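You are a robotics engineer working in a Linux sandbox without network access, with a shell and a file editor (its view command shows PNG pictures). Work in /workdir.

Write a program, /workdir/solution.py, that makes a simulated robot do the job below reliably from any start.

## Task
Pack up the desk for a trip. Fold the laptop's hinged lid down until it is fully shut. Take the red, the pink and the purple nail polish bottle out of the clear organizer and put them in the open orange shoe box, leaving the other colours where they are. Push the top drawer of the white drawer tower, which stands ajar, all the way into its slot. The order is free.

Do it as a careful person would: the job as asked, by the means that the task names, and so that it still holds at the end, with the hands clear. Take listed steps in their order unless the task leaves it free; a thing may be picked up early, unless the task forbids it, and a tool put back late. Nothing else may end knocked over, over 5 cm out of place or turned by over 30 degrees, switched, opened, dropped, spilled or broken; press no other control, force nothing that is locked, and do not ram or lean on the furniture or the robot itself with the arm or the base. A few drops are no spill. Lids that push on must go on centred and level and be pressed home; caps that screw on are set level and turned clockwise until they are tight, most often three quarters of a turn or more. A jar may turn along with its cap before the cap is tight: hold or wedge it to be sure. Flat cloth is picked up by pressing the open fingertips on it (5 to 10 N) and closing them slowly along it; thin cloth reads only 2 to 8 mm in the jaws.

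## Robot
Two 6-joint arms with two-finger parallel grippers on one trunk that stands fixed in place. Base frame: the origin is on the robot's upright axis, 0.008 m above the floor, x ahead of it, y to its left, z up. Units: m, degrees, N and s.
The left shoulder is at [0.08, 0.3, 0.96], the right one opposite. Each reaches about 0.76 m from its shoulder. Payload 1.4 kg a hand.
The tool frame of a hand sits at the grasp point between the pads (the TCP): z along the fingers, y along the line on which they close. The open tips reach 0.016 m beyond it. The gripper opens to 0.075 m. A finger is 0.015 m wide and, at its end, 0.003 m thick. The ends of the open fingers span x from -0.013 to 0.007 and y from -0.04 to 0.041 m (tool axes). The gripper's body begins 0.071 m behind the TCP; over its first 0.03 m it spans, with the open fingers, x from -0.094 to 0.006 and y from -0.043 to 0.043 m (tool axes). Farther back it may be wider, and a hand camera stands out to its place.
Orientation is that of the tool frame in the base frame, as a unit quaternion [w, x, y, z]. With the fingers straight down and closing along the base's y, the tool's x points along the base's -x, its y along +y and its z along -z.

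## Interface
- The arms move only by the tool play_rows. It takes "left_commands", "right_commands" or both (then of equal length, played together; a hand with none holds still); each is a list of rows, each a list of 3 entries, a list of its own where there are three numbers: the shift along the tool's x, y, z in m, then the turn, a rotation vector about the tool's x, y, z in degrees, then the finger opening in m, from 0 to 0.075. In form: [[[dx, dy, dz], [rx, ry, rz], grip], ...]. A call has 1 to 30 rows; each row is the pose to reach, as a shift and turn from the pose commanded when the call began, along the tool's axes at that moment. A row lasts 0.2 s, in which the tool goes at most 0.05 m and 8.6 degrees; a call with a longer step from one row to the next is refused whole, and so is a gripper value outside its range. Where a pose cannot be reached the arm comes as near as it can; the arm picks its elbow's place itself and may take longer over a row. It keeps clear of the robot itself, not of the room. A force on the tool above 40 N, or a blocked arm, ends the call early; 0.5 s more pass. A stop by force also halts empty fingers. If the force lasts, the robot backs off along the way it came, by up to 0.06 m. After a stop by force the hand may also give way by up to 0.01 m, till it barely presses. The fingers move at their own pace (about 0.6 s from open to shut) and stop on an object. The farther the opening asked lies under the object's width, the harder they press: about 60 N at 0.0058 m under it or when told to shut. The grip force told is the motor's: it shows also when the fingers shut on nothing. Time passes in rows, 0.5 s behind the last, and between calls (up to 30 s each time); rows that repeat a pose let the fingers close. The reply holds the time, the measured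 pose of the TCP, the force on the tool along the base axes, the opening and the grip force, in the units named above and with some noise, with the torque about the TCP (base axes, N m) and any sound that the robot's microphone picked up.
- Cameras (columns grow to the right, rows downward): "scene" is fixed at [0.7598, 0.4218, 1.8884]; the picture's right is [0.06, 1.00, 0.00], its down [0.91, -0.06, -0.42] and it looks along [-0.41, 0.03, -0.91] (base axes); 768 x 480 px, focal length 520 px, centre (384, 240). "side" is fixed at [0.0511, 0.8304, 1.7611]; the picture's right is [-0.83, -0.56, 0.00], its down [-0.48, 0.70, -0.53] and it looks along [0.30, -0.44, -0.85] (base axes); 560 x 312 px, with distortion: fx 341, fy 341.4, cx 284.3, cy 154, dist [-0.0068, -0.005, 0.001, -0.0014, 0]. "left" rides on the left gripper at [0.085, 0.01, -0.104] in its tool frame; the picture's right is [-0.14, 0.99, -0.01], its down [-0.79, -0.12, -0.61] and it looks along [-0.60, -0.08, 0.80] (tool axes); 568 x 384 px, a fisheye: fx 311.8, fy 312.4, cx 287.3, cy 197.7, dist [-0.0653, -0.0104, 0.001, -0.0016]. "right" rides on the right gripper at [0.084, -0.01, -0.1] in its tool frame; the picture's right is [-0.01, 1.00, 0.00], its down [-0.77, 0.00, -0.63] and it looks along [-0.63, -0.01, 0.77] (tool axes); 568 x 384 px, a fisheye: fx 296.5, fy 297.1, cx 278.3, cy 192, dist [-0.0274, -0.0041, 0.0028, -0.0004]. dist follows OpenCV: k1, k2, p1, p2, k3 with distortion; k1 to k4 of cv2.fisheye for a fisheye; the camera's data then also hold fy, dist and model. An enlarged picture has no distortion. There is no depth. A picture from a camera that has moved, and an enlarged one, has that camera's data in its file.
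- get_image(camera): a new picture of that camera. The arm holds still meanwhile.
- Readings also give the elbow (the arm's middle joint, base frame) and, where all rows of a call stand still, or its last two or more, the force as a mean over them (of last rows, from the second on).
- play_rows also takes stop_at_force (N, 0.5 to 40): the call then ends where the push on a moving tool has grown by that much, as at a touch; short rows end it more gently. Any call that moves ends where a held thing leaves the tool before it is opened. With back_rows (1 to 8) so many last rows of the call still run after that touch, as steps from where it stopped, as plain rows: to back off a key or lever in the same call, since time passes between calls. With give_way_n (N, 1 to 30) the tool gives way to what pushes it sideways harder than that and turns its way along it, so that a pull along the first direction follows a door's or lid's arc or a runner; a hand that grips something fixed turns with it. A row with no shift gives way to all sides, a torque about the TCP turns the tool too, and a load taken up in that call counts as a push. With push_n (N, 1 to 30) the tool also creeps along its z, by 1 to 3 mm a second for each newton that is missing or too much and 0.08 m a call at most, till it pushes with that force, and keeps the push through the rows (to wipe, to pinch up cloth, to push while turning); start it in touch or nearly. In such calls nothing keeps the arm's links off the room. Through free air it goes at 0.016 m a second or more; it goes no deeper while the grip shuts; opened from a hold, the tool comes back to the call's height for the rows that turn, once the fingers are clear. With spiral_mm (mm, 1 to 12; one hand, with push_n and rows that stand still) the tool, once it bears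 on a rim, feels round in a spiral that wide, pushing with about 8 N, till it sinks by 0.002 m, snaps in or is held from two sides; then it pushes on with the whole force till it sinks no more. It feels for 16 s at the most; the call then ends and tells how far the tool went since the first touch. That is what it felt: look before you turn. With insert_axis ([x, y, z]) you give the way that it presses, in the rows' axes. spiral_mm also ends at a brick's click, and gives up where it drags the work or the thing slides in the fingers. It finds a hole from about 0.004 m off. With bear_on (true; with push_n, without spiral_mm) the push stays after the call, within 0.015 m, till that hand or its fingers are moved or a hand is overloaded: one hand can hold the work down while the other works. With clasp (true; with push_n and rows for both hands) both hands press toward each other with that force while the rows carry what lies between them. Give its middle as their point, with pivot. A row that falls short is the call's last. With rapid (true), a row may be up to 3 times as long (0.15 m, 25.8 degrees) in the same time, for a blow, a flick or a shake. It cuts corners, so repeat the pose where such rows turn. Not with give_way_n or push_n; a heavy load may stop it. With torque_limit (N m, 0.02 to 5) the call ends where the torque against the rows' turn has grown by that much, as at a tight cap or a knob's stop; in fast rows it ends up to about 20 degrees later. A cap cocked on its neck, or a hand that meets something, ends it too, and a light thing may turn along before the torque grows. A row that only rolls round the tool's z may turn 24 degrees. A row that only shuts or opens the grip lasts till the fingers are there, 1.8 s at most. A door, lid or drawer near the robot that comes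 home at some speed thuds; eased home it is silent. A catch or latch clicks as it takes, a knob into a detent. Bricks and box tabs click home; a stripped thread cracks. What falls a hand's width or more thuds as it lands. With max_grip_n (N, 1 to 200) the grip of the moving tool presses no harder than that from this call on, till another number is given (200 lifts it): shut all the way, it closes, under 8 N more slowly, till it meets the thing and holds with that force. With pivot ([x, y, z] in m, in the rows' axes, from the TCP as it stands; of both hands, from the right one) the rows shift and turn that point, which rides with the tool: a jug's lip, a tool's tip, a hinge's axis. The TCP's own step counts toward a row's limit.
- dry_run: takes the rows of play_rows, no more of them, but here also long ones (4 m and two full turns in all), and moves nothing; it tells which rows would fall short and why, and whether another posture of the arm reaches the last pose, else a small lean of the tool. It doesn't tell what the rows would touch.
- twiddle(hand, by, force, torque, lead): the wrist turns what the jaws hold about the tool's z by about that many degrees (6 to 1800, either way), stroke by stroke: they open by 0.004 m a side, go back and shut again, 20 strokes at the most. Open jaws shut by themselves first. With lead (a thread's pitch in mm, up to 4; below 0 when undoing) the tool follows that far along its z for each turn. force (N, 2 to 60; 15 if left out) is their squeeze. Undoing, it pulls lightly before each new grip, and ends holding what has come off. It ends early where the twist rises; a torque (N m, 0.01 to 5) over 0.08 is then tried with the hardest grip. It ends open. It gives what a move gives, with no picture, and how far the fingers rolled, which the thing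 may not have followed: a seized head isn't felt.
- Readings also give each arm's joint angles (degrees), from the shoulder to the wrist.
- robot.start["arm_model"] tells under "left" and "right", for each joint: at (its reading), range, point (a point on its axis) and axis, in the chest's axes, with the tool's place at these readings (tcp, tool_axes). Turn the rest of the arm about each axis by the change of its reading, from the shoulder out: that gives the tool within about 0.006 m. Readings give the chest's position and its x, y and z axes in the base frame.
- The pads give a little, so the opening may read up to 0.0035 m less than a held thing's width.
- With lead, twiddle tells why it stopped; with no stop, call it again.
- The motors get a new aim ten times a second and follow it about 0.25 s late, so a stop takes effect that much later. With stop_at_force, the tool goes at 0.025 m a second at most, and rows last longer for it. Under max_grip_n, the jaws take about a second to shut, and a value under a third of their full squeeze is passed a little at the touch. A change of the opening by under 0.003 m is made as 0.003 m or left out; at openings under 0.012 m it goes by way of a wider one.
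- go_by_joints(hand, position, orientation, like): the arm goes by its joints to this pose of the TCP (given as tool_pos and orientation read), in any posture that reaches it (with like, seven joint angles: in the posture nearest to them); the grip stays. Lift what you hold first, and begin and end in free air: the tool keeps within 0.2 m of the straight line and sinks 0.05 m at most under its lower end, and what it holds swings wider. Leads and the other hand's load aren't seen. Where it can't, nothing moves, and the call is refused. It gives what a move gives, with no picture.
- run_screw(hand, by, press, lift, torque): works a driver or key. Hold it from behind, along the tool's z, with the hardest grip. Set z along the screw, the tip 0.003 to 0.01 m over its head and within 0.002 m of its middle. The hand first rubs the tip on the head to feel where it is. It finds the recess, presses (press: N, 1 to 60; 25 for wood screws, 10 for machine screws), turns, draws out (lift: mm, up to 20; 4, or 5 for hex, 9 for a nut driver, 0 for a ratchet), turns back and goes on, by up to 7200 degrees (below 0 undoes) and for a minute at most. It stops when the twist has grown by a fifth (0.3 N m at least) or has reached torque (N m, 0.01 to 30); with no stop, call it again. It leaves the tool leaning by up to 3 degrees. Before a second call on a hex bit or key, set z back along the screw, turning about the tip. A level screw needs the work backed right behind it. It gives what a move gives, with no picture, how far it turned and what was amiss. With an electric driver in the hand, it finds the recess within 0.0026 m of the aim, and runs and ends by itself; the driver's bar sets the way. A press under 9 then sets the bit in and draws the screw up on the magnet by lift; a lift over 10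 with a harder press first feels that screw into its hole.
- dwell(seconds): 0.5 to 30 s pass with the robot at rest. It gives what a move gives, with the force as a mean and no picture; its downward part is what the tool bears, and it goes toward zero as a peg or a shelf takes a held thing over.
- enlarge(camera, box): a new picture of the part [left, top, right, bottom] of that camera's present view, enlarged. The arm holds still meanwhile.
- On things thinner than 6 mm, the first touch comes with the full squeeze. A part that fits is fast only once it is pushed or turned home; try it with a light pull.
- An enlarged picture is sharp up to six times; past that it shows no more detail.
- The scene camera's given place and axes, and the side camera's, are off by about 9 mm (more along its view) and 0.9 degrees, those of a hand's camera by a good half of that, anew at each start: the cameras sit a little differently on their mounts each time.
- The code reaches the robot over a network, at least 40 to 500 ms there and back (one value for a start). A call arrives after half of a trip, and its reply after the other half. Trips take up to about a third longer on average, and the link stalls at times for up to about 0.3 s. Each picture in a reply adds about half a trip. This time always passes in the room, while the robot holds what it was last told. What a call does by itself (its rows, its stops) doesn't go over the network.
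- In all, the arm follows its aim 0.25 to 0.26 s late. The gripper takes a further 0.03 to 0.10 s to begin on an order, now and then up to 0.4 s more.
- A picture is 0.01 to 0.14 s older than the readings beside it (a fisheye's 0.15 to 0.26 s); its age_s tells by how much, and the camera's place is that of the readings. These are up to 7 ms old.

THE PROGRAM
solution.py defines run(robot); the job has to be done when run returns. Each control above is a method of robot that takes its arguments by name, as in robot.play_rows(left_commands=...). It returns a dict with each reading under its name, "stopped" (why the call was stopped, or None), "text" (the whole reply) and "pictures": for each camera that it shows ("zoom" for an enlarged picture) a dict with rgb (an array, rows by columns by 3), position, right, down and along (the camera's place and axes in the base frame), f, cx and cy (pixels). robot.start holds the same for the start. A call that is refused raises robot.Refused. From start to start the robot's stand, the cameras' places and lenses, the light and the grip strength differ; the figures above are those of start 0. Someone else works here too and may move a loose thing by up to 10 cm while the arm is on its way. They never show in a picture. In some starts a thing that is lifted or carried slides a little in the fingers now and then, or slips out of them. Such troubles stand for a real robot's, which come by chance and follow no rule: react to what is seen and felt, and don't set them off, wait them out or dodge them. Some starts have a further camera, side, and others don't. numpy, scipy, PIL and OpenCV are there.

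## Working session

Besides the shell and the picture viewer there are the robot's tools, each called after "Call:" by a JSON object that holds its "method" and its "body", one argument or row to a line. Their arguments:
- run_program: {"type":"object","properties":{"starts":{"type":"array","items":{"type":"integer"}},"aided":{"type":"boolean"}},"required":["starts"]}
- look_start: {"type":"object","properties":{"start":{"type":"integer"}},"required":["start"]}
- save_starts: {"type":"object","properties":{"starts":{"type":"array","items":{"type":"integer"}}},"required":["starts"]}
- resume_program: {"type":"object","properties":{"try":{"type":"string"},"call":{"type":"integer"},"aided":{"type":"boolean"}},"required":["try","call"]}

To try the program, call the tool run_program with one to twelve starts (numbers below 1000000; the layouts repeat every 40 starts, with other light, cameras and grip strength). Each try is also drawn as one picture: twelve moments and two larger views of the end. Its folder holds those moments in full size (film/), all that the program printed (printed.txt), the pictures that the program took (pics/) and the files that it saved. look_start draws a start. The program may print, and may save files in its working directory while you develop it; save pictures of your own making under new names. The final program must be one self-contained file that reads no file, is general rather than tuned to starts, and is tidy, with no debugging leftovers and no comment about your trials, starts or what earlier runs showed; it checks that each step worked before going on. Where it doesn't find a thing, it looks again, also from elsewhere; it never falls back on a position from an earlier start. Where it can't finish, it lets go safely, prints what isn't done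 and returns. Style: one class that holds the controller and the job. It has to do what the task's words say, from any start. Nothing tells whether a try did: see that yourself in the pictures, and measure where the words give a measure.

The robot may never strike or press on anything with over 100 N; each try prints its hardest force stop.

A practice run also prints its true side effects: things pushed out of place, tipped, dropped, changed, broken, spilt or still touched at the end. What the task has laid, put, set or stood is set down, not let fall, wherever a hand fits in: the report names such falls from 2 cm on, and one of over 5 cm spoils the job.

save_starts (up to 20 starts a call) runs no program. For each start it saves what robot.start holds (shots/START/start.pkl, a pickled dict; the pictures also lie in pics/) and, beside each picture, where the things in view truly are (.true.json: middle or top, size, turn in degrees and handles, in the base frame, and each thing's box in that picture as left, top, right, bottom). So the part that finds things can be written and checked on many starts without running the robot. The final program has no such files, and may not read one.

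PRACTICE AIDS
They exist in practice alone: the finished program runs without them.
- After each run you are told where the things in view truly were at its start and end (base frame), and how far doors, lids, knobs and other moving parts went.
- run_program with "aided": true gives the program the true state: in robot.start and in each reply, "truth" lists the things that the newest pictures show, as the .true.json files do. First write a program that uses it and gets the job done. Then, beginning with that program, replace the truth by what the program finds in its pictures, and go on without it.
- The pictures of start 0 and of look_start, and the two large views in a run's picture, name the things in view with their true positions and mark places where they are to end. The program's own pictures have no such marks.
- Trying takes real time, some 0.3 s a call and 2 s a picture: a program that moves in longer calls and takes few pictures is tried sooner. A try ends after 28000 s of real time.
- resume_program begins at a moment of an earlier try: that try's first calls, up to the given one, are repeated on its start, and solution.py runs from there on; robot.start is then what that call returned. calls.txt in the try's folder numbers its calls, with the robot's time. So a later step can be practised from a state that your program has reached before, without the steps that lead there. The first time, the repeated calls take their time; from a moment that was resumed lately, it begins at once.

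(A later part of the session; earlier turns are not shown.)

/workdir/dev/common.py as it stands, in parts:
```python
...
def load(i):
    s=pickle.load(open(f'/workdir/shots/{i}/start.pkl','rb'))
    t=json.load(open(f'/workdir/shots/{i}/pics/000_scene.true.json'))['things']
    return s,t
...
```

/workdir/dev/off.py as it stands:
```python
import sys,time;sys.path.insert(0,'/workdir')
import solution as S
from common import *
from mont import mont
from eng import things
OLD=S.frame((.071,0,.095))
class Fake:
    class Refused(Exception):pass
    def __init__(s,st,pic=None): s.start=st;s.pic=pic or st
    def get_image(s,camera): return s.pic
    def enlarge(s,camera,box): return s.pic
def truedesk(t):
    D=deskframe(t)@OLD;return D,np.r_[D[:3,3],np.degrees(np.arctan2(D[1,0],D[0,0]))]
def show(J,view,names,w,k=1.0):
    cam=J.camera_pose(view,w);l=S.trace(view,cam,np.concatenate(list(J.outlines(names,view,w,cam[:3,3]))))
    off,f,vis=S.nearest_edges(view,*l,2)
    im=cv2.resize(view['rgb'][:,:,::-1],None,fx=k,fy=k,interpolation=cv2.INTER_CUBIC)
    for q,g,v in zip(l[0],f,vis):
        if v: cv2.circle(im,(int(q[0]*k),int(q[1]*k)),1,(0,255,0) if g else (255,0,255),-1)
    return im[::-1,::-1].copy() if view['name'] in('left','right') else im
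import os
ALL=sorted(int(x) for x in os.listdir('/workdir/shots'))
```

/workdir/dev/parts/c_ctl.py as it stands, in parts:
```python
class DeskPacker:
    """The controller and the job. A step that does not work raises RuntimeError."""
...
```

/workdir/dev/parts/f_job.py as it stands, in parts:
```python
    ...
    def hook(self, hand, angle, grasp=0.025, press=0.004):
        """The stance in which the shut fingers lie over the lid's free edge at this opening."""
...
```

View /workdir/dev/m.png

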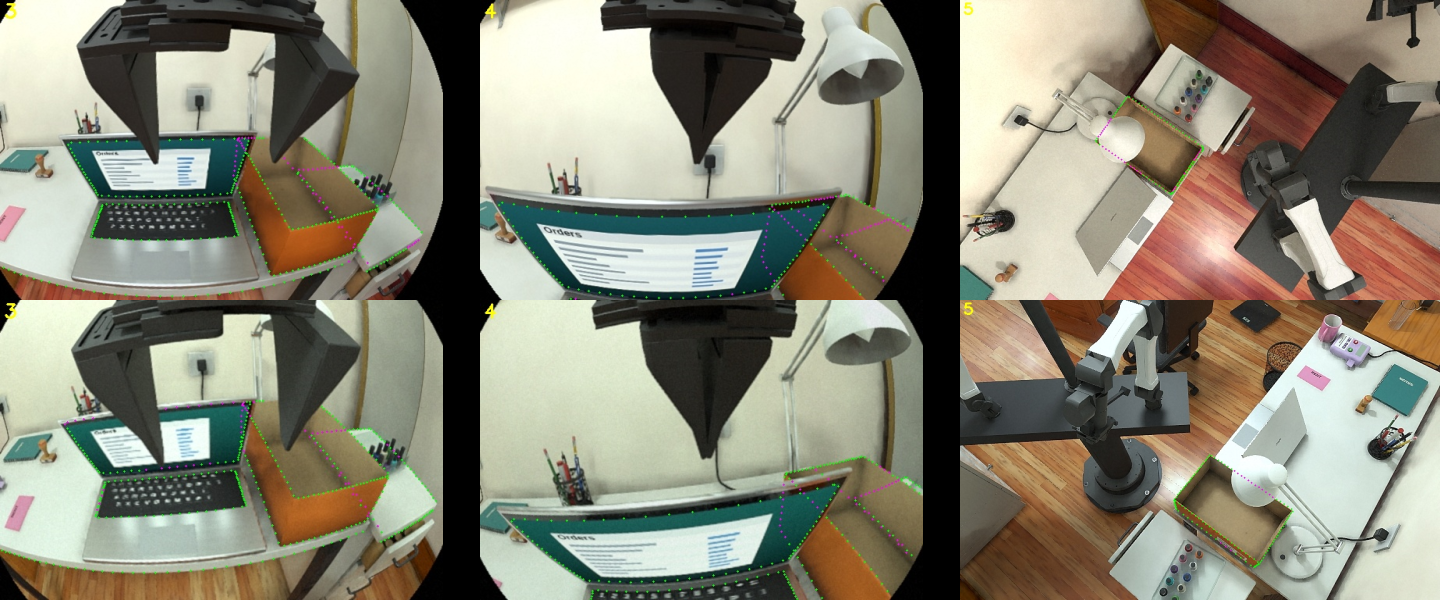

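```bash
cd /workdir; head -18 runs/008_start24/calls.txt | cut -c1-100 | tail -9; cd dev; python3 - <<'EOF'
from bundle import *
R=pickle.load(open('../runs/008_start24/rec.pkl','rb'))
v,w,st,op,by,held=R[4];J=S.DeskPacker(Fake(st));J.world=w;J.bystanders=by
for a in np.linspace(65.6,0,12): print(J.hook('left',a).round(3),end=' ')
EOF
```

```text
10 27.0 s get_image
11 29.2 s play_rows
12 30.5 s play_rows
13 36.1 s play_rows
14 37.1 s play_rows
15 38.2 s play_rows
16 39.2 s play_rows
17 40.2 s play_rows
18 41.2 s play_rows
[ 0.186  0.513  0.227 -0.2   47.5    0.   ] [ 0.165  0.513  0.216 -0.2   42.5    0.   ] [ 0.146  0.513  0.203 -0.2   37.5    0.   ] [ 0.131  0.513  0.19  -0.2   32.5    0.   ] [ 0.117  0.513  0.176 -0.2   32.5    0.   ] [ 0.105  0.513  0.161 -0.2   30.     0.   ] [ 0.093  0.513  0.144 -0.2   30.     0.   ] [ 0.085  0.513  0.127 -0.2   27.5    0.   ] [ 0.077  0.513  0.108 -0.2   27.5    0.   ] [ 0.072  0.513  0.089 -0.2   27.5    0.   ] [ 0.069  0.513  0.069 -0.2   25.     0.   ] [ 0.067  0.513  0.049 -0.2   25.     0.   ] 
```

```bash
cd /workdir && ls . dev dev/parts runs | head -100 && wc -l dev/parts/*.py && cat dev/parts/a_head.py dev/parts/c_ctl.py
```

```text
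.:
dev
pics
runs
shots
solution.py
start0

dev:
base.py
build.sh
bundle.py
cal1.py
cal2.py
cal3.py
col.py
collect1.py
common.py
dims.py
eng.py
err.pkl
err.py
kin.py
lamp.py
layout.py
lg
m.png
m2.png
mont.py
mount.py
o1.png
o1.py
off.py
parts
shape.py
sheet.py
sheet0.png
sheet12.png
sheet18.png
sheet24.png
sheet30.png
sheet36.png
sheet6.png
sizes.py
t_bot.py
t_fing.py
t_kin.py
t_scene.py
v1.py
v2.py
v3.py
z1.py
z_dev.py

dev/parts:
a_head.py
b_geom.py
b_kin.py
c_ctl.py
d_see.py
e_find.py
f_job.py

runs:
003_start7
004_start3
004_start9
005_start11
005_start20
005_start21
007_start2
007_start7
008_start0
008_start24
008_start3
008_start31
   72 dev/parts/a_head.py
  279 dev/parts/b_geom.py
   91 dev/parts/b_kin.py
  193 dev/parts/c_ctl.py
  131 dev/parts/d_see.py
  177 dev/parts/e_find.py
  224 dev/parts/f_job.py
 1167 total
"""Pack up the desk: shut the laptop, push the drawer home, box three nail polishes.

The program keeps a small geometric model of the desk and fits its edges to the
pictures. The scene camera places the furniture and the things on it; a hand's own
camera then tells where that hand really is among them before it touches anything.

Unless said otherwise, places are in the desk frame: the origin is the middle of the
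front edge of the drawer tower's top, x runs to the wall, y to the left and z up.
"""
import itertools

import cv2
import numpy as np
from scipy.spatial.transform import Rotation

# Shapes of the furniture and the things (m).
TOWER_HEIGHT = 0.75
TOWER_TOP = (-0.0015, 0.408, -0.135, 0.135)
TOWER_SLAB = 0.024
DESK_TOP = (0.04, 0.6, 0.154, 1.2)
DESK_LEVEL, DESK_SLAB = 0.010, 0.028
DRAWER_FRONT = (0.015, 0.030, 0.112, -0.035)    # when shut: face, back, half width, top
DRAWER_HANDLE = (-0.021, -0.095, 0.0045, 0.04)  # its bar when shut: x, z, radius, half length
LAMP_SHADE = (0.24, 0.287, 0.345, 0.07)         # middle, lower rim, radius
BOX_SIZE = np.array([0.3085, 0.1887, 0.1155])
BOX_WALL = 0.004
HINGE_LEVEL, LID_LENGTH, LID_BACK = DESK_LEVEL + 0.018, 0.222, 0.004
SCREEN = (0.026, 0.209, 0.153)                  # from the hinge: near, far, half width
KEYBOARD = (0.0125, 0.1205, 0.148)
BOTTLE_HEIGHT = 0.07
BOTTLE_BODY = (0.0131, 0.0, 0.038, 0.006, 0.006)   # radius, foot, top, their roundings
BOTTLE_CAP = (0.0072, 0.0373, 0.0696, 0.0, 0.0003)
ORGANIZER_FLOOR = 0.004

# The robot: places in the base frame, the hand's parts in the tool frame.
SHOULDERS = {"left": (0.06, 0.3, 0.96), "right": (0.06, -0.3, 0.96)}
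OTHER = {"left": "right", "right": "left"}
PARK_HEADINGS = {"left": -30, "right": -40}
PLATFORM = (-0.03, 0.19, -0.41, 0.41, 0.84, 0.895)
UPPER_ARM, FOREARM, WRIST_LINK = 0.264, 0.2523, 0.074
WRIST = (-0.0435, 0.0, -0.1665)
FINGER_INNER = ((0.005, 0.0004, 0.016), (-0.0068, 0.0, 0.0143), (-0.04, 0.0013, -0.025))
FINGER_OUTER = ((0.0055, 0.0029, 0.016), (0.006, 0.0075, -0.012), (0.007, 0.0182, -0.04))
FINGERTIP = (0.006, 0.0, 0.016)
HAND_CAMERA = (0.085, 0.0, -0.1)
PAD = (-0.001, 0.0, 0.005)
KNUCKLE = (-0.034, 0.0, -0.008)
# Chains of balls: first and last ball (x, y, z, radius), and their number.
FINGER_BALLS = (((0.003, 0.002, 0.013, 0.003), (0.003, 0.004, -0.012, 0.004), 4),
                ((0.001, 0.006, -0.024, 0.006), (-0.004, 0.011, -0.055, 0.011), 3),
                ((-0.007, 0.002, 0.012, 0.003), (-0.085, 0.01, -0.058, 0.011), 6))
HAND_BALLS = (((-0.005, -0.036, -0.08, 0.011), (-0.005, 0.036, -0.08, 0.011), 4),
              ((-0.083, -0.036, -0.08, 0.011), (-0.083, 0.036, -0.08, 0.011), 3),
              ((-0.044, 0, -0.11, 0.034), (-0.044, 0, -0.17, 0.034), 2),
              ((-0.075, 0, -0.185, 0.038), (-0.11, 0, -0.185, 0.038), 2),
              ((0, 0, -0.122, 0.007), (0.07, 0, -0.122, 0.007), 7),
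              ((0.09, -0.008, -0.115, 0.017), (0.09, 0.008, -0.115, 0.017), 2))
WIDE, CAP_OPENING, SHUT = 0.075, 0.034, 0.0
YAWS, PITCHES = np.arange(-60, 61, 7.5), np.arange(10, 61, 4)

# How log(RGB) steps across an edge from outside to inside; 1 is a clear step.
PALE = np.array([0.0, 0.0, 3.0])
DARK = np.array([-1.0, -1.0, -1.0])
ORANGE = np.array([4.0, -2.0, -2.0])
TEAL = np.array([-3.0, 1.5, 1.5])
# The polishes in log(RGB): hue and its tolerance (degrees), least and most saturation.
POLISH = {"red": (0, 16, 0.3, 2.0), "pink": (-27, 17, 0.15, 0.6), "purple": (-85, 27, 0.12, 1.0)}
CHROMA = np.array([[2, -1, -1], [0, 3 ** 0.5, -3 ** 0.5]]) / 6 ** 0.5

X, Y, Z = np.eye(3)



class DeskPacker:
    """The controller and the job. A step that does not work raises RuntimeError."""

    def __init__(self, robot):
        self.robot, self.state = robot, robot.start
        self.opening = {"left": WIDE, "right": WIDE}
        # What is known: the cameras' and hands' errors here, the things once they are seen.
        self.world = {key: np.zeros(6) for key in
                      ("scene", "side", "left", "right", "left mount", "right mount")}
        self.world.update({"desk": np.zeros(4), "bottle size": np.ones(1)})
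        self.mount_quality = {"left": 0.0, "right": 0.0}
        self.located = set()
        self.aim = {}
        self.bystanders = []
        self.held = {}

    # ------------------------------------------------------------------ moving

    def reading(self, hand):
        turn = Rotation.from_quat(np.roll(self.state[hand + "_orientation"], -1))
        return frame(self.state[hand + "_tool_pos"], turn.as_rotvec(degrees=True))

    def desk_pose(self, world):
        return frame(world["desk"][:3], world["desk"][3] * Z)

    def corrected(self, hand, reading, world):
        """Where a hand truly is at a reading of its motors."""
        shift, turn = world[hand].reshape(2, 3)
        return frame(shift) @ np.linalg.inv(self.desk_pose(world)) @ reading @ frame(turn=turn)

    def as_read(self, hand, poses):
        shift, turn = self.world[hand].reshape(2, 3)
        return self.desk_pose(self.world) @ frame(-shift) @ poses @ frame(turn=-turn)

    def pose(self, hand):
        return self.corrected(hand, self.reading(hand), self.world)

    def stance(self, hand):
        return stance_of(self.pose(hand))

    def force(self, hand):
        return self.state[hand + "_wrist_force"] @ self.desk_pose(self.world)[:3, :3]

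    def play(self, hand, steps, **options):
        rows = [[step[:3], step[3:], self.opening[hand]] for step in np.array(steps).tolist()]
        self.state = self.robot.play_rows(**{hand + "_commands": rows}, **options)
        if self.state["stopped"]:
            raise RuntimeError(f"the {hand} arm was stopped: {self.state['stopped']}")

    def grip(self, hand, opening):
        if opening != self.opening[hand]:
            self.opening[hand] = opening
            self.play(hand, np.zeros((2, 6)), max_grip_n=40)

    def follow(self, hand, stances, pace=0.025, touching=False):
        """Move through stances in straight lines, by pace (m) a row.

        A hand that touches something lags behind its aim. Its way then counts from the last
        aim, not from where it is, so that the lag is not carried along into free air.
        """
        aims = self.as_read(hand, poses_of(stances))
        steps = np.linalg.inv(self.aim[hand] if touching else self.reading(hand)) @ aims
        self.aim[hand] = aims[-1]
        marks = [np.zeros(6)] + [[*step[:3, 3], *turn_of(step)] for step in steps]
        effort = effort_of(marks)
        rows = resampled(marks, effort, int(effort.sum() / pace) + 2)
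        poses = [frame(row[:3], row[3:]) for row in (*rows, rows[-1])]
        for first in range(0, len(poses) - 1, 30):
            steps = np.linalg.inv(poses[first]) @ poses[first + 1:first + 31]
            self.play(hand, [[*step[:3, 3], *turn_of(step)] for step in steps])

    def settle(self, hand, stance, tolerance=0.002):
        """Work off what friction and sag have left between the hand and a stance."""
        for _ in range(4):
            miss = self.stance(hand) - stance
            if np.linalg.norm(miss[:3]) < tolerance and np.abs(miss[3:]).max() < 2.5:
                break
            self.follow(hand, stance + 0.2 * miss, pace=0.01)

    def press_home(self, hand, home, direction):
        """Push on until the hand stalls at its home stance; returns how far short it stays."""
        short = [np.inf, np.inf]
        for lead in np.arange(0, 0.12, 0.008):
            self.follow(hand, moved(home, lead * direction), 0.01, touching=True)
            short.append((home - self.stance(hand))[:3] @ direction)
            stalled = short[-3] - short[-1] < 0.006 and short[-1] < 0.006
            if stalled or np.linalg.norm(self.force(hand)) > 34:
                break
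        return short[-1]

    def obstacles(self, hand, ignore):
        world = self.world
        x, y, rim, radius = LAMP_SHADE
        other = poses_of(self.parked(OTHER[hand], PARK_HEADINGS[OTHER[hand]]))[0]
        yield block(*PLATFORM, np.linalg.inv(self.desk_pose(world)), 0.01)
        yield block(-0.1, 0.08, -0.02, 0.02, -0.25, -0.02, other, 0.05)
        yield block(x, x + 0.3, y, y, rim + 0.05, 1.0, rounding=radius + 0.015)
        yield block(*TOWER_TOP, -TOWER_SLAB, 0)
        yield block(DRAWER_FRONT[0], *TOWER_TOP[1:], -0.7, -TOWER_SLAB)
        yield block(*DESK_TOP, -0.1, DESK_LEVEL)
        yield block(DRAWER_HANDLE[0] - world["drawer"][0] - 0.005 + 0.1 * ("drawer" in ignore), 0.2,
                    -DRAWER_FRONT[2], DRAWER_FRONT[2], -0.16, DRAWER_FRONT[3])
        length, width, height = BOX_SIZE * world["box"][3] * (0.5, 0.5, 1)
        for start, end, inward in sides(-length, length, -width, width, 0):
            corners = np.sort([start, end + BOX_WALL * inward + height * Z], axis=0)
            yield block(*corners.T.ravel(), box_pose(world))
        if "laptop" in world and "laptop" not in ignore:
            for angle in (0, world["laptop"][3]):
                yield block(-LID_LENGTH, 0, -0.165, 0.165, -0.01, LID_BACK, lid_pose(world, angle))
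        carried = [name for name, _ in self.held.values()]
        bottles = [bottle_pose(world, name) for name in POLISH
                   if name in world and name not in (*ignore, *carried)]
        for pose in bottles + [frame(place) for place in self.bystanders]:
            for radius, foot, top, *_ in np.array([BOTTLE_BODY, BOTTLE_CAP]) * world["bottle size"]:
                yield block(0, 0, 0, 0, foot + radius, top - 0.6 * radius, pose, radius)

    def gaps(self, hand, stances, opening=None, ignore=(), loaded=False):
        """For each stance: the gap to every obstacle, and the room left in the joints."""
        poses = poses_of(stances)
        finger = balls_of(FINGER_BALLS)
        finger[:, 1] += (self.state[hand + "_grip_width"] if opening is None else opening) / 2
        balls = [finger, finger * (1, -1, 1, 1), balls_of(HAND_BALLS)]
        if loaded:
            heights = np.array([[0.008], [0.028]]) * Z
            balls.append(np.insert(apply(self.held[hand][1], heights), 3, 0.016, axis=1))
        balls = np.concatenate(balls)
        forearm, room = arm_posture(SHOULDERS[hand], self.as_read(hand, poses))
        centres = np.concatenate([balls[:, :3] @ poses[:, :3, :3].mT + poses[:, None, :3, 3],
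                                  within(self.desk_pose(self.world), forearm)], axis=1)
        radii = np.concatenate([balls[:, 3], np.full(forearm.shape[1], 0.04)])
        gaps = [(distance_to(obstacle, centres) - radii).min(1)
                for obstacle in self.obstacles(hand, ignore)]
        return np.column_stack([*gaps, room])

    def rate(self, hand, stances, shifts=(), **hand_state):
        """Cost and least gap of each stance, together with its shifted companions."""
        gaps = np.hstack([self.gaps(hand, moved(stances, shift), **hand_state)
                          for shift in (0 * Z, *shifts)])
        return crowding(gaps), gaps.min(1)

    def choose(self, hand, stances, dislike=0.0, **options):
        """The roomiest of these stances, allowing for a dislike of some."""
        cost, _ = self.rate(hand, stances, **options)
        return stances[np.argmin(cost + dislike)]

    def route(self, hand, goal):
        """A way to a stance: an arch, relaxed like a rubber band that obstacles push on."""
        start, units = self.stance(hand), np.array([1, 1, 1, 200, 200, 200]) * 0.01
        span = np.linalg.norm((goal - start)[:2])
        ends = np.array([start, goal])
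        ends[:, 2] = np.maximum(ends[:, 2], np.minimum(0.23, ends[:, 2].max() + 1.5 * span))
        marks = [start, *ends, goal]
        effort = effort_of(marks)
        path = resampled(marks, effort, int(effort.sum() / 0.018) + 3) / units
        count = len(path) - 2
        tension = 0.05 * (2 * np.eye(count) - np.eye(count, k=1) - np.eye(count, k=-1))
        probes = np.vstack([np.zeros(6), 0.02 * np.eye(6)])[:, None]
        for stride in np.geomspace(0.8, 0.1, 40):
            gaps = self.gaps(hand, (path[1:-1] + probes) * units, loaded=hand in self.held)
            cost = crowding(gaps).reshape(len(probes), count)
            push = (cost[0] - cost[1:]).T / 0.02 + 0.05 * np.diff(path, 2, axis=0)
            along = unit(path[2:] - path[:-2])
            push -= along * (push * along).sum(1, keepdims=True)
            step = np.linalg.solve(8 * tension + 0.15 * np.eye(count), push)
            path[1:-1] += step / np.maximum(np.linalg.norm(step, axis=1, keepdims=True) / stride, 1)
            path = resampled(path, np.linalg.norm(np.diff(path, axis=0), axis=1), len(path))
        gaps = self.gaps(hand, path * units, loaded=hand in self.held)
        if (gaps.min(0) < np.minimum(gaps[[0, -1]].min(0), 0) - 0.004).any():
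            raise RuntimeError(f"there is no clear way for the {hand} hand")
        return path[1:] * units

    def go(self, hand, goal, tolerance=0.012):
        self.park(OTHER[hand])
        self.follow(hand, self.route(hand, goal), pace=0.018 if hand in self.held else 0.025)
        self.settle(hand, goal, tolerance)

    def parked(self, hand, heading):
        """A stance close to the shoulder, at a heading in the base frame."""
        pose = frame(SHOULDERS[hand], heading * Z) @ poses_of([0.26, 0, 0.07, 0, 25, 0])[0]
        return stance_of(self.corrected(hand, pose, self.world))

    def tuck_in(self, hand):
        """Park a hand while nothing is known: draw it in first, then swing it round."""
        x, y, _ = self.reading(hand)[:3, 3] - SHOULDERS[hand]
        headings = np.linspace(np.degrees(np.arctan2(y, x)), PARK_HEADINGS[hand], 8)
        self.follow(hand, [self.parked(hand, heading) for heading in headings])

    def park(self, hand):
        goal = self.parked(hand, PARK_HEADINGS[hand])
        if np.linalg.norm((self.stance(hand) - goal)[:3]) > 0.05:
            self.follow(hand, self.route(hand, goal))
```

```bash
cd /workdir && cat dev/parts/f_job.py dev/parts/b_kin.py
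```

```text
    # ------------------------------------------------------------------ the laptop

    def find_laptop(self, hand):
        """Look along the desk from in front of it until the screen and the keys are seen."""
        self.grip(hand, WIDE)
        for along in self.world["box"][1] + np.array([0.23, 0.35, 0.12]):
            places = itertools.product((-0.04, 0.0, 0.04), [along], (0.3, 0.34))
            stances = stances_at(places, (0, 12), (20, 30, 40))
            self.go(hand, self.choose(hand, stances, stances[:, 0] + 0.002 * stances[:, 3:5].sum(1)))
            if self.sees_screen(self.look(hand), along + 0.06):
                return
        raise RuntimeError("no open laptop was seen")

    def sees_screen(self, view, along):
        fits = [self.fit(view, ["laptop"], {"laptop": (0.04, 0.05, 6, 10)},
                         world={**self.world, "laptop": np.array([0.29, y, 0, angle])})
                for y in (along - 0.1, along, along + 0.1) for angle in (45, 75, 105)]
        return self.adopt(fits, "laptop", 0.7)

    def hook(self, hand, angle, grasp=0.025, press=0.004):
        """The stance in which the shut fingers lie over the lid's free edge at this opening."""
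        lid = lid_pose(self.world, angle)
        shoulder = within(self.desk_pose(self.world) @ lid, SHOULDERS[hand])
        side = np.clip(shoulder[1], -0.04, 0.04)
        stances = []
        for pitch in np.arange(10, 86, 2.5):
            rise = np.radians(max(angle + pitch - 90, 0))
            tip = (grasp * np.cos(rise) + press - LID_LENGTH, side, LID_BACK + grasp * np.sin(rise))
            stances.extend(stances_at([apply(lid, tip)], [self.world["laptop"][2]], [pitch], FINGERTIP))
        stances = np.array(stances)
        dislike = 0.1 * ((stances[:, 4] - 25 - 0.15 * angle) / 20) ** 2
        return self.choose(hand, stances, dislike, opening=SHUT, ignore=["laptop"])

    def shut_laptop(self):
        hand = "left"
        self.find_laptop(hand)
        self.grip(hand, SHUT)
        self.go(hand, moved(self.hook(hand, self.world["laptop"][3]), (-0.025, 0, 0.045)))
        self.look(hand, laptop=(0.003, 0.003, 0.7, 1.5))
        arc = [self.hook(hand, angle) for angle in np.linspace(self.world["laptop"][3], 0, 12)]
        self.follow(hand, [moved(arc[0], 0.03 * Z), moved(arc[0], 0.018 * Z)], 0.012)
        self.settle(hand, moved(arc[0], 0.018 * Z), 0.005)
        self.follow(hand, arc, 0.01)
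        short = self.press_home(hand, arc[-1], -Z)
        self.follow(hand, moved(arc[-1], (-0.02, 0, 0.16)), touching=True)
        if short > 0.007 or self.sees_screen(self.look(hand), self.world["laptop"][1]):
            raise RuntimeError("the laptop's lid is not shut")
        self.world["laptop"] = self.world["laptop"] * (1, 1, 1, 0)

    # ------------------------------------------------------------------ the drawer

    def drawer_gap(self, hand):
        if not self.find_drawer(self.inspect([hand], (-0.04, 0, 0), 0.2)):
            raise RuntimeError("the drawer's handle was not seen")
        return self.world["drawer"][0]

    def shut_drawer(self):
        """Push on the handle's bar with the back of the shut fingers."""
        x, z, radius, _ = DRAWER_HANDLE
        stances = stances_at([(x - radius, y, z) for y in (-0.012, 0, 0.012)],
                             range(-45, 46, 5), [55], KNUCKLE)
        ready = -(self.world["drawer"][0] + 0.03) * X
        costs = {hand: self.rate(hand, stances, [ready, 0.05 * X], opening=SHUT, ignore=["tower"])[0]
                 + 0.005 * np.abs(stances[:, 3]) for hand in SHOULDERS}
        hand = min(costs, key=lambda hand: costs[hand].min())
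        home = stances[costs[hand].argmin()]
        ready = moved(home, -(self.drawer_gap(hand) + 0.03) * X)
        self.grip(hand, SHUT)
        self.go(hand, ready, 0.006)
        self.press_home(hand, home, X)
        self.follow(hand, ready, 0.02, touching=True)
        if self.drawer_gap(hand) > 0.004:
            raise RuntimeError("the drawer is not home")

    # ------------------------------------------------------------------ the bottles

    def box_spots(self):
        length = BOX_SIZE[0] * self.world["box"][3]
        spots = itertools.product(np.arange(0.05, 0.101, 0.01) - length / 2, (-0.04, 0, 0.04), [BOX_WALL])
        return apply(box_pose(self.world), list(spots))

    def relay_spots(self):
        spots = np.array(list(itertools.product((0.04, 0.06, 0.08), (0.04, 0.065, 0.09), [0])))
        return spots

    def strain(self, hand, stances, name):
        """Cost of holding a bottle in each of these stances, and of rising from it."""
        cost, gap = self.rate(hand, stances, [0.06 * Z], opening=CAP_OPENING, ignore=[name])
        return cost + 1000 * np.maximum(0.005 - gap, 0) + ((stances[:, 3:5] - (0, 32)) / (110, 45)) ** 2 @ (1, 1)

    def cap_stances(self, feet):
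        return stances_at(feet + 0.056 * self.world["bottle size"] * Z, YAWS, PITCHES, PAD)

    def plan_transfer(self, name):
        """The hand and the stance to take a bottle with, and the spots to bring it to: in the
        box if one hand can do that, else on the tower where the other hand can take over."""
        relays, boxed = self.relay_spots(), self.box_spots()
        stances = self.cap_stances(np.vstack([self.world[name][:3], relays, boxed]))
        tilt = 0.5 * ((PITCHES[:, None] - PITCHES) / 8) ** 4
        take, onward, via = {}, {}, {}
        for hand in self.opening:
            cost = self.strain(hand, stances, name).reshape(-1, len(YAWS), len(PITCHES))
            take[hand], via[hand] = cost[0], cost[1:1 + len(relays)].min(1)
            onward[hand] = (cost[-len(boxed):].min((0, 1)) + tilt).min(1)
        plans = []
        for hand in self.opening:
            plans.append((take[hand] + onward[hand], hand, None))
            for i, spot in enumerate(relays):
                rest = min((via[other][i] + onward[other]).min() for other in self.opening)
                plans.append((take[hand] + (via[hand][i] + tilt).min(1) + rest + 1.0, hand, spot))
        cost, hand, relay = min(plans, key=lambda plan: plan[0].min())
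        if cost.min() > 15:
            raise RuntimeError(f"no hand can bring the {name} bottle to the box")
        return hand, stances[cost.argmin()], relay

    def take_bottle(self, hand, name, plan):
        offset = plan[:3] - self.world[name][:3]
        doubts = {name: (0.003, 0.003, 0.001, 0, 0, 0)}

        def aim(shift):
            return np.array([*self.world[name][:3] + offset + shift, *plan[3:]])

        self.inspect([hand], self.world[name][:3], 0.24, **doubts)
        self.grip(hand, CAP_OPENING)
        self.go(hand, aim(0.04 * Z), 0.004)
        self.look(hand, **doubts)
        self.settle(hand, aim(0.035 * Z), 0.003)
        self.follow(hand, aim(0.012 * Z), 0.01)
        self.look(hand, **doubts)
        self.settle(hand, aim(0.01 * Z))
        self.grip(hand, 0.023)
        self.follow(hand, aim(-0.001 * Z), 0.006)
        self.held[hand] = name, np.linalg.inv(self.pose(hand)) @ bottle_pose(self.world, name)
        self.grip(hand, SHUT)
        self.follow(hand, [aim((0.005, -0.002, 0.025)), aim((0.005, -0.002, 0.085))], 0.012)
        self.check_load(hand)

    def check_load(self, hand):
        """Make sure that the bottle is still in the fingers, and see how it sits there."""
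        name, seat = self.held[hand]
        if self.state[hand + "_grip_width"] < 0.006:
            raise RuntimeError(f"the {name} bottle is not in the fingers")
        view = self.look(hand)
        pose = self.pose(hand) @ seat
        tilt = np.degrees(np.cross(Z, pose[:3, 2]))
        self.world[name] = np.array([*pose[:3, 3], *tilt])
        if self.adopt([self.fit(view, [name], {name: (0.004, 0.004, 0.004, 6, 6, 0)})], name, 0.5):
            self.held[hand] = name, np.linalg.inv(self.pose(hand)) @ bottle_pose(self.world, name)

    def landing(self, hand, spots):
        """The best stance that sets the held bottle on one of the spots."""
        name, seat = self.held[hand]
        up = seat[:3, 2]
        pitch, lean = np.degrees([np.arctan2(-up[0], -up[2]), np.arcsin(up[1])])
        stances = stances_at(spots, YAWS, pitch + np.arange(-9, 10, 3), seat[:3, 3], [lean])
        return stances[np.argmin(self.strain(hand, stances, name) + 0.5 * ((stances[:, 4] - pitch) / 8) ** 4)]

    def put_bottle(self, hand, relay):
        name, _ = self.held[hand]
        for height in (0.14 if relay is None else 0.06, 0.015):
            goal = self.landing(hand, self.box_spots() if relay is None else [relay])
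            up = apply(frame(turn=goal[3] * Z), (-0.3, 0, 1))
            self.go(hand, moved(goal, height * up), 0.002 + 0.05 * height)
            if height > 0.05:
                self.check_load(hand)
        self.follow(hand, moved(goal, -0.002 * Z), 0.006)
        self.world[name] = np.array([*(poses_of(goal)[0] @ self.held.pop(hand)[1])[:3, 3], 0, 0, 0])
        self.grip(hand, CAP_OPENING)
        self.follow(hand, [moved(goal, 0.02 * Z), moved(goal, 0.09 * up)], 0.012)

    def pack_bottle(self, name):
        for _ in range(3):
            if name not in self.world:
                raise RuntimeError(f"the {name} bottle was not found")
            if self.in_box(self.world[name][:3]):
                return
            if np.abs(self.world[name][3:5]).max() > 45:
                raise RuntimeError(f"the {name} bottle lies")
            hand, plan, relay = self.plan_transfer(name)
            self.take_bottle(hand, name, plan)
            self.put_bottle(hand, relay)
            if relay is None and not self.find_bottle(self.inspect([hand], self.world[name][:3], 0.3), name):
                raise RuntimeError(f"the {name} bottle is not seen in the box")
        raise RuntimeError(f"the {name} bottle is not in the box")

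    # ------------------------------------------------------------------ the job

    def withdraw(self):
        """After trouble: get clear, set down what is held, and park both arms."""
        for hand in self.opening:
            if hand in self.held and self.state[hand + "_grip_width"] < 0.006:
                self.world.pop(self.held.pop(hand)[0])
            if hand in self.held:
                self.put_bottle(hand, None)
            if "box" in self.world:
                self.park(hand)

    def pack_up(self):
        steps = {"shut the laptop": self.shut_laptop, "push the drawer home": self.shut_drawer}
        for name in POLISH:
            steps[f"put the {name} bottle in the box"] = lambda name=name: self.pack_bottle(name)
        for hand in self.opening:
            self.tuck_in(hand)
        surveyed = False
        for _ in range(3):
            for label, step in list(steps.items()):
                try:
                    if not surveyed:
                        self.withdraw()
                        self.survey()
                        surveyed = True
                    step()
                    del steps[label]
                except (RuntimeError, self.robot.Refused) as trouble:
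                    print(f"Could not {label} yet: {trouble}")
                    surveyed = False
        self.withdraw()
        self.survey()
        for label in steps:
            print(f"Not done: {label}")


def run(robot):
    DeskPacker(robot).pack_up()

# A stance is a pose of the tool as (x, y, z, yaw, pitch, lean). At zero the fingers point
# down and close along y; pitch swings them forward, lean tips the line they close on.

def poses_of(stances):
    stances = np.reshape(stances, (-1, 6))
    angles = stances[:, [3, 5, 4]] * (1, 1, -1) + (0, 0, 180)
    poses = np.tile(np.eye(4), (len(stances), 1, 1))
    poses[:, :3, :3] = Rotation.from_euler("ZXY", angles, degrees=True).as_matrix()
    poses[:, :3, 3] = stances[:, :3]
    return poses


def stance_of(pose):
    yaw, lean, swing = Rotation.from_matrix(pose[:3, :3]).as_euler("ZXY", degrees=True)
    return np.array([*pose[:3, 3], yaw, -swing % 360 - 180, lean])


def stances_at(places, yaws, pitches, part=(0, 0, 0), leans=(0,)):
    """Every stance that brings a part of the hand to one of the places."""
    stances = np.array([[*place, *angles] for place, *angles
                        in itertools.product(places, yaws, pitches, leans)], float)
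    stances[:, :3] -= poses_of(stances)[:, :3, :3] @ part
    return stances


def moved(stances, shift):
    return stances + np.array([*shift, 0, 0, 0])


def balls_of(chains):
    return np.concatenate([np.linspace(*chain) for chain in chains])


def block(x0, x1, y0, y1, z0, z1, pose=np.eye(4), rounding=0.0):
    """An obstacle: a cuboid in the axes of a pose, grown all round by the rounding."""
    low, high = np.array([x0, y0, z0]), np.array([x1, y1, z1])
    return pose @ frame((low + high) / 2), (high - low) / 2, rounding


def distance_to(obstacle, points):
    pose, half, rounding = obstacle
    beyond = np.abs(within(pose, points.reshape(-1, 3))) - half
    deepest = np.maximum(np.maximum(beyond[:, 0], beyond[:, 1]), beyond[:, 2])
    outside = np.sqrt(np.maximum(beyond, 0) ** 2 @ np.ones(3))
    return (outside + np.minimum(deepest, 0) - rounding).reshape(points.shape[:-1])


def arm_posture(shoulder, tools):
    """For tool poses in the base frame: points along the forearm, and the room (m) that is
    left to full stretch and to the wrist's limits."""
    wrist = tools[:, :3, :3] @ WRIST + tools[:, :3, 3]
    out = unit((wrist - shoulder) * (1, 1, 0))

    def angle_of(vectors):
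        return np.pi - np.arctan2((vectors * out).sum(1), -vectors[:, 2])

    def toward(angle):
        return out * np.sin(angle)[:, None] + Z * np.cos(angle)[:, None]

    hand_angle = angle_of(tools[:, :3, 2])
    joint = wrist - WRIST_LINK * toward(hand_angle)
    span = joint - shoulder - 0.02 * out
    reach = np.linalg.norm(span, axis=1)
    bend = (FOREARM ** 2 + reach ** 2 - UPPER_ARM ** 2) / (2 * FOREARM * reach)
    forearm_angle = angle_of(span) + np.arccos(bend.clip(-1, 1))
    flex = np.degrees(hand_angle - forearm_angle) - 13.7
    roll = np.arccos((tools[:, :3, 0] * toward(hand_angle + np.pi / 2)).sum(1).clip(-1, 1))
    room = [UPPER_ARM + FOREARM - 0.003 - reach, ((wrist - shoulder) * out).sum(1) - 0.1,
            (88 - np.abs(flex)) * 0.002, (90 - np.degrees(roll)) * 0.001]
    forearm = [joint - length * toward(forearm_angle) for length in (0, 0.08, 0.16, FOREARM)]
    return np.stack(forearm, axis=1), np.stack(room, axis=1)


def crowding(gaps):
    """A cost that grows as gaps shrink below a comfortable 25 mm."""
    return (np.maximum(1 - gaps / 0.025, 0) ** 3).sum(1)


def resampled(marks, effort, count):
    """So many points along a polyline, evenly spaced by the effort of its legs."""
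    done = np.concatenate([[0], np.cumsum(effort + 1e-9)])
    return np.column_stack([np.interp(np.linspace(0, done[-1], count), done, column)
                            for column in np.transpose(marks)])


def effort_of(marks):
    """Length of each leg between shift-and-turn marks, with a degree counting 4 mm."""
    legs = np.diff(marks, axis=0).reshape(-1, 2, 3)
    return (np.linalg.norm(legs, axis=2) * (1, 0.004)).max(1)
```

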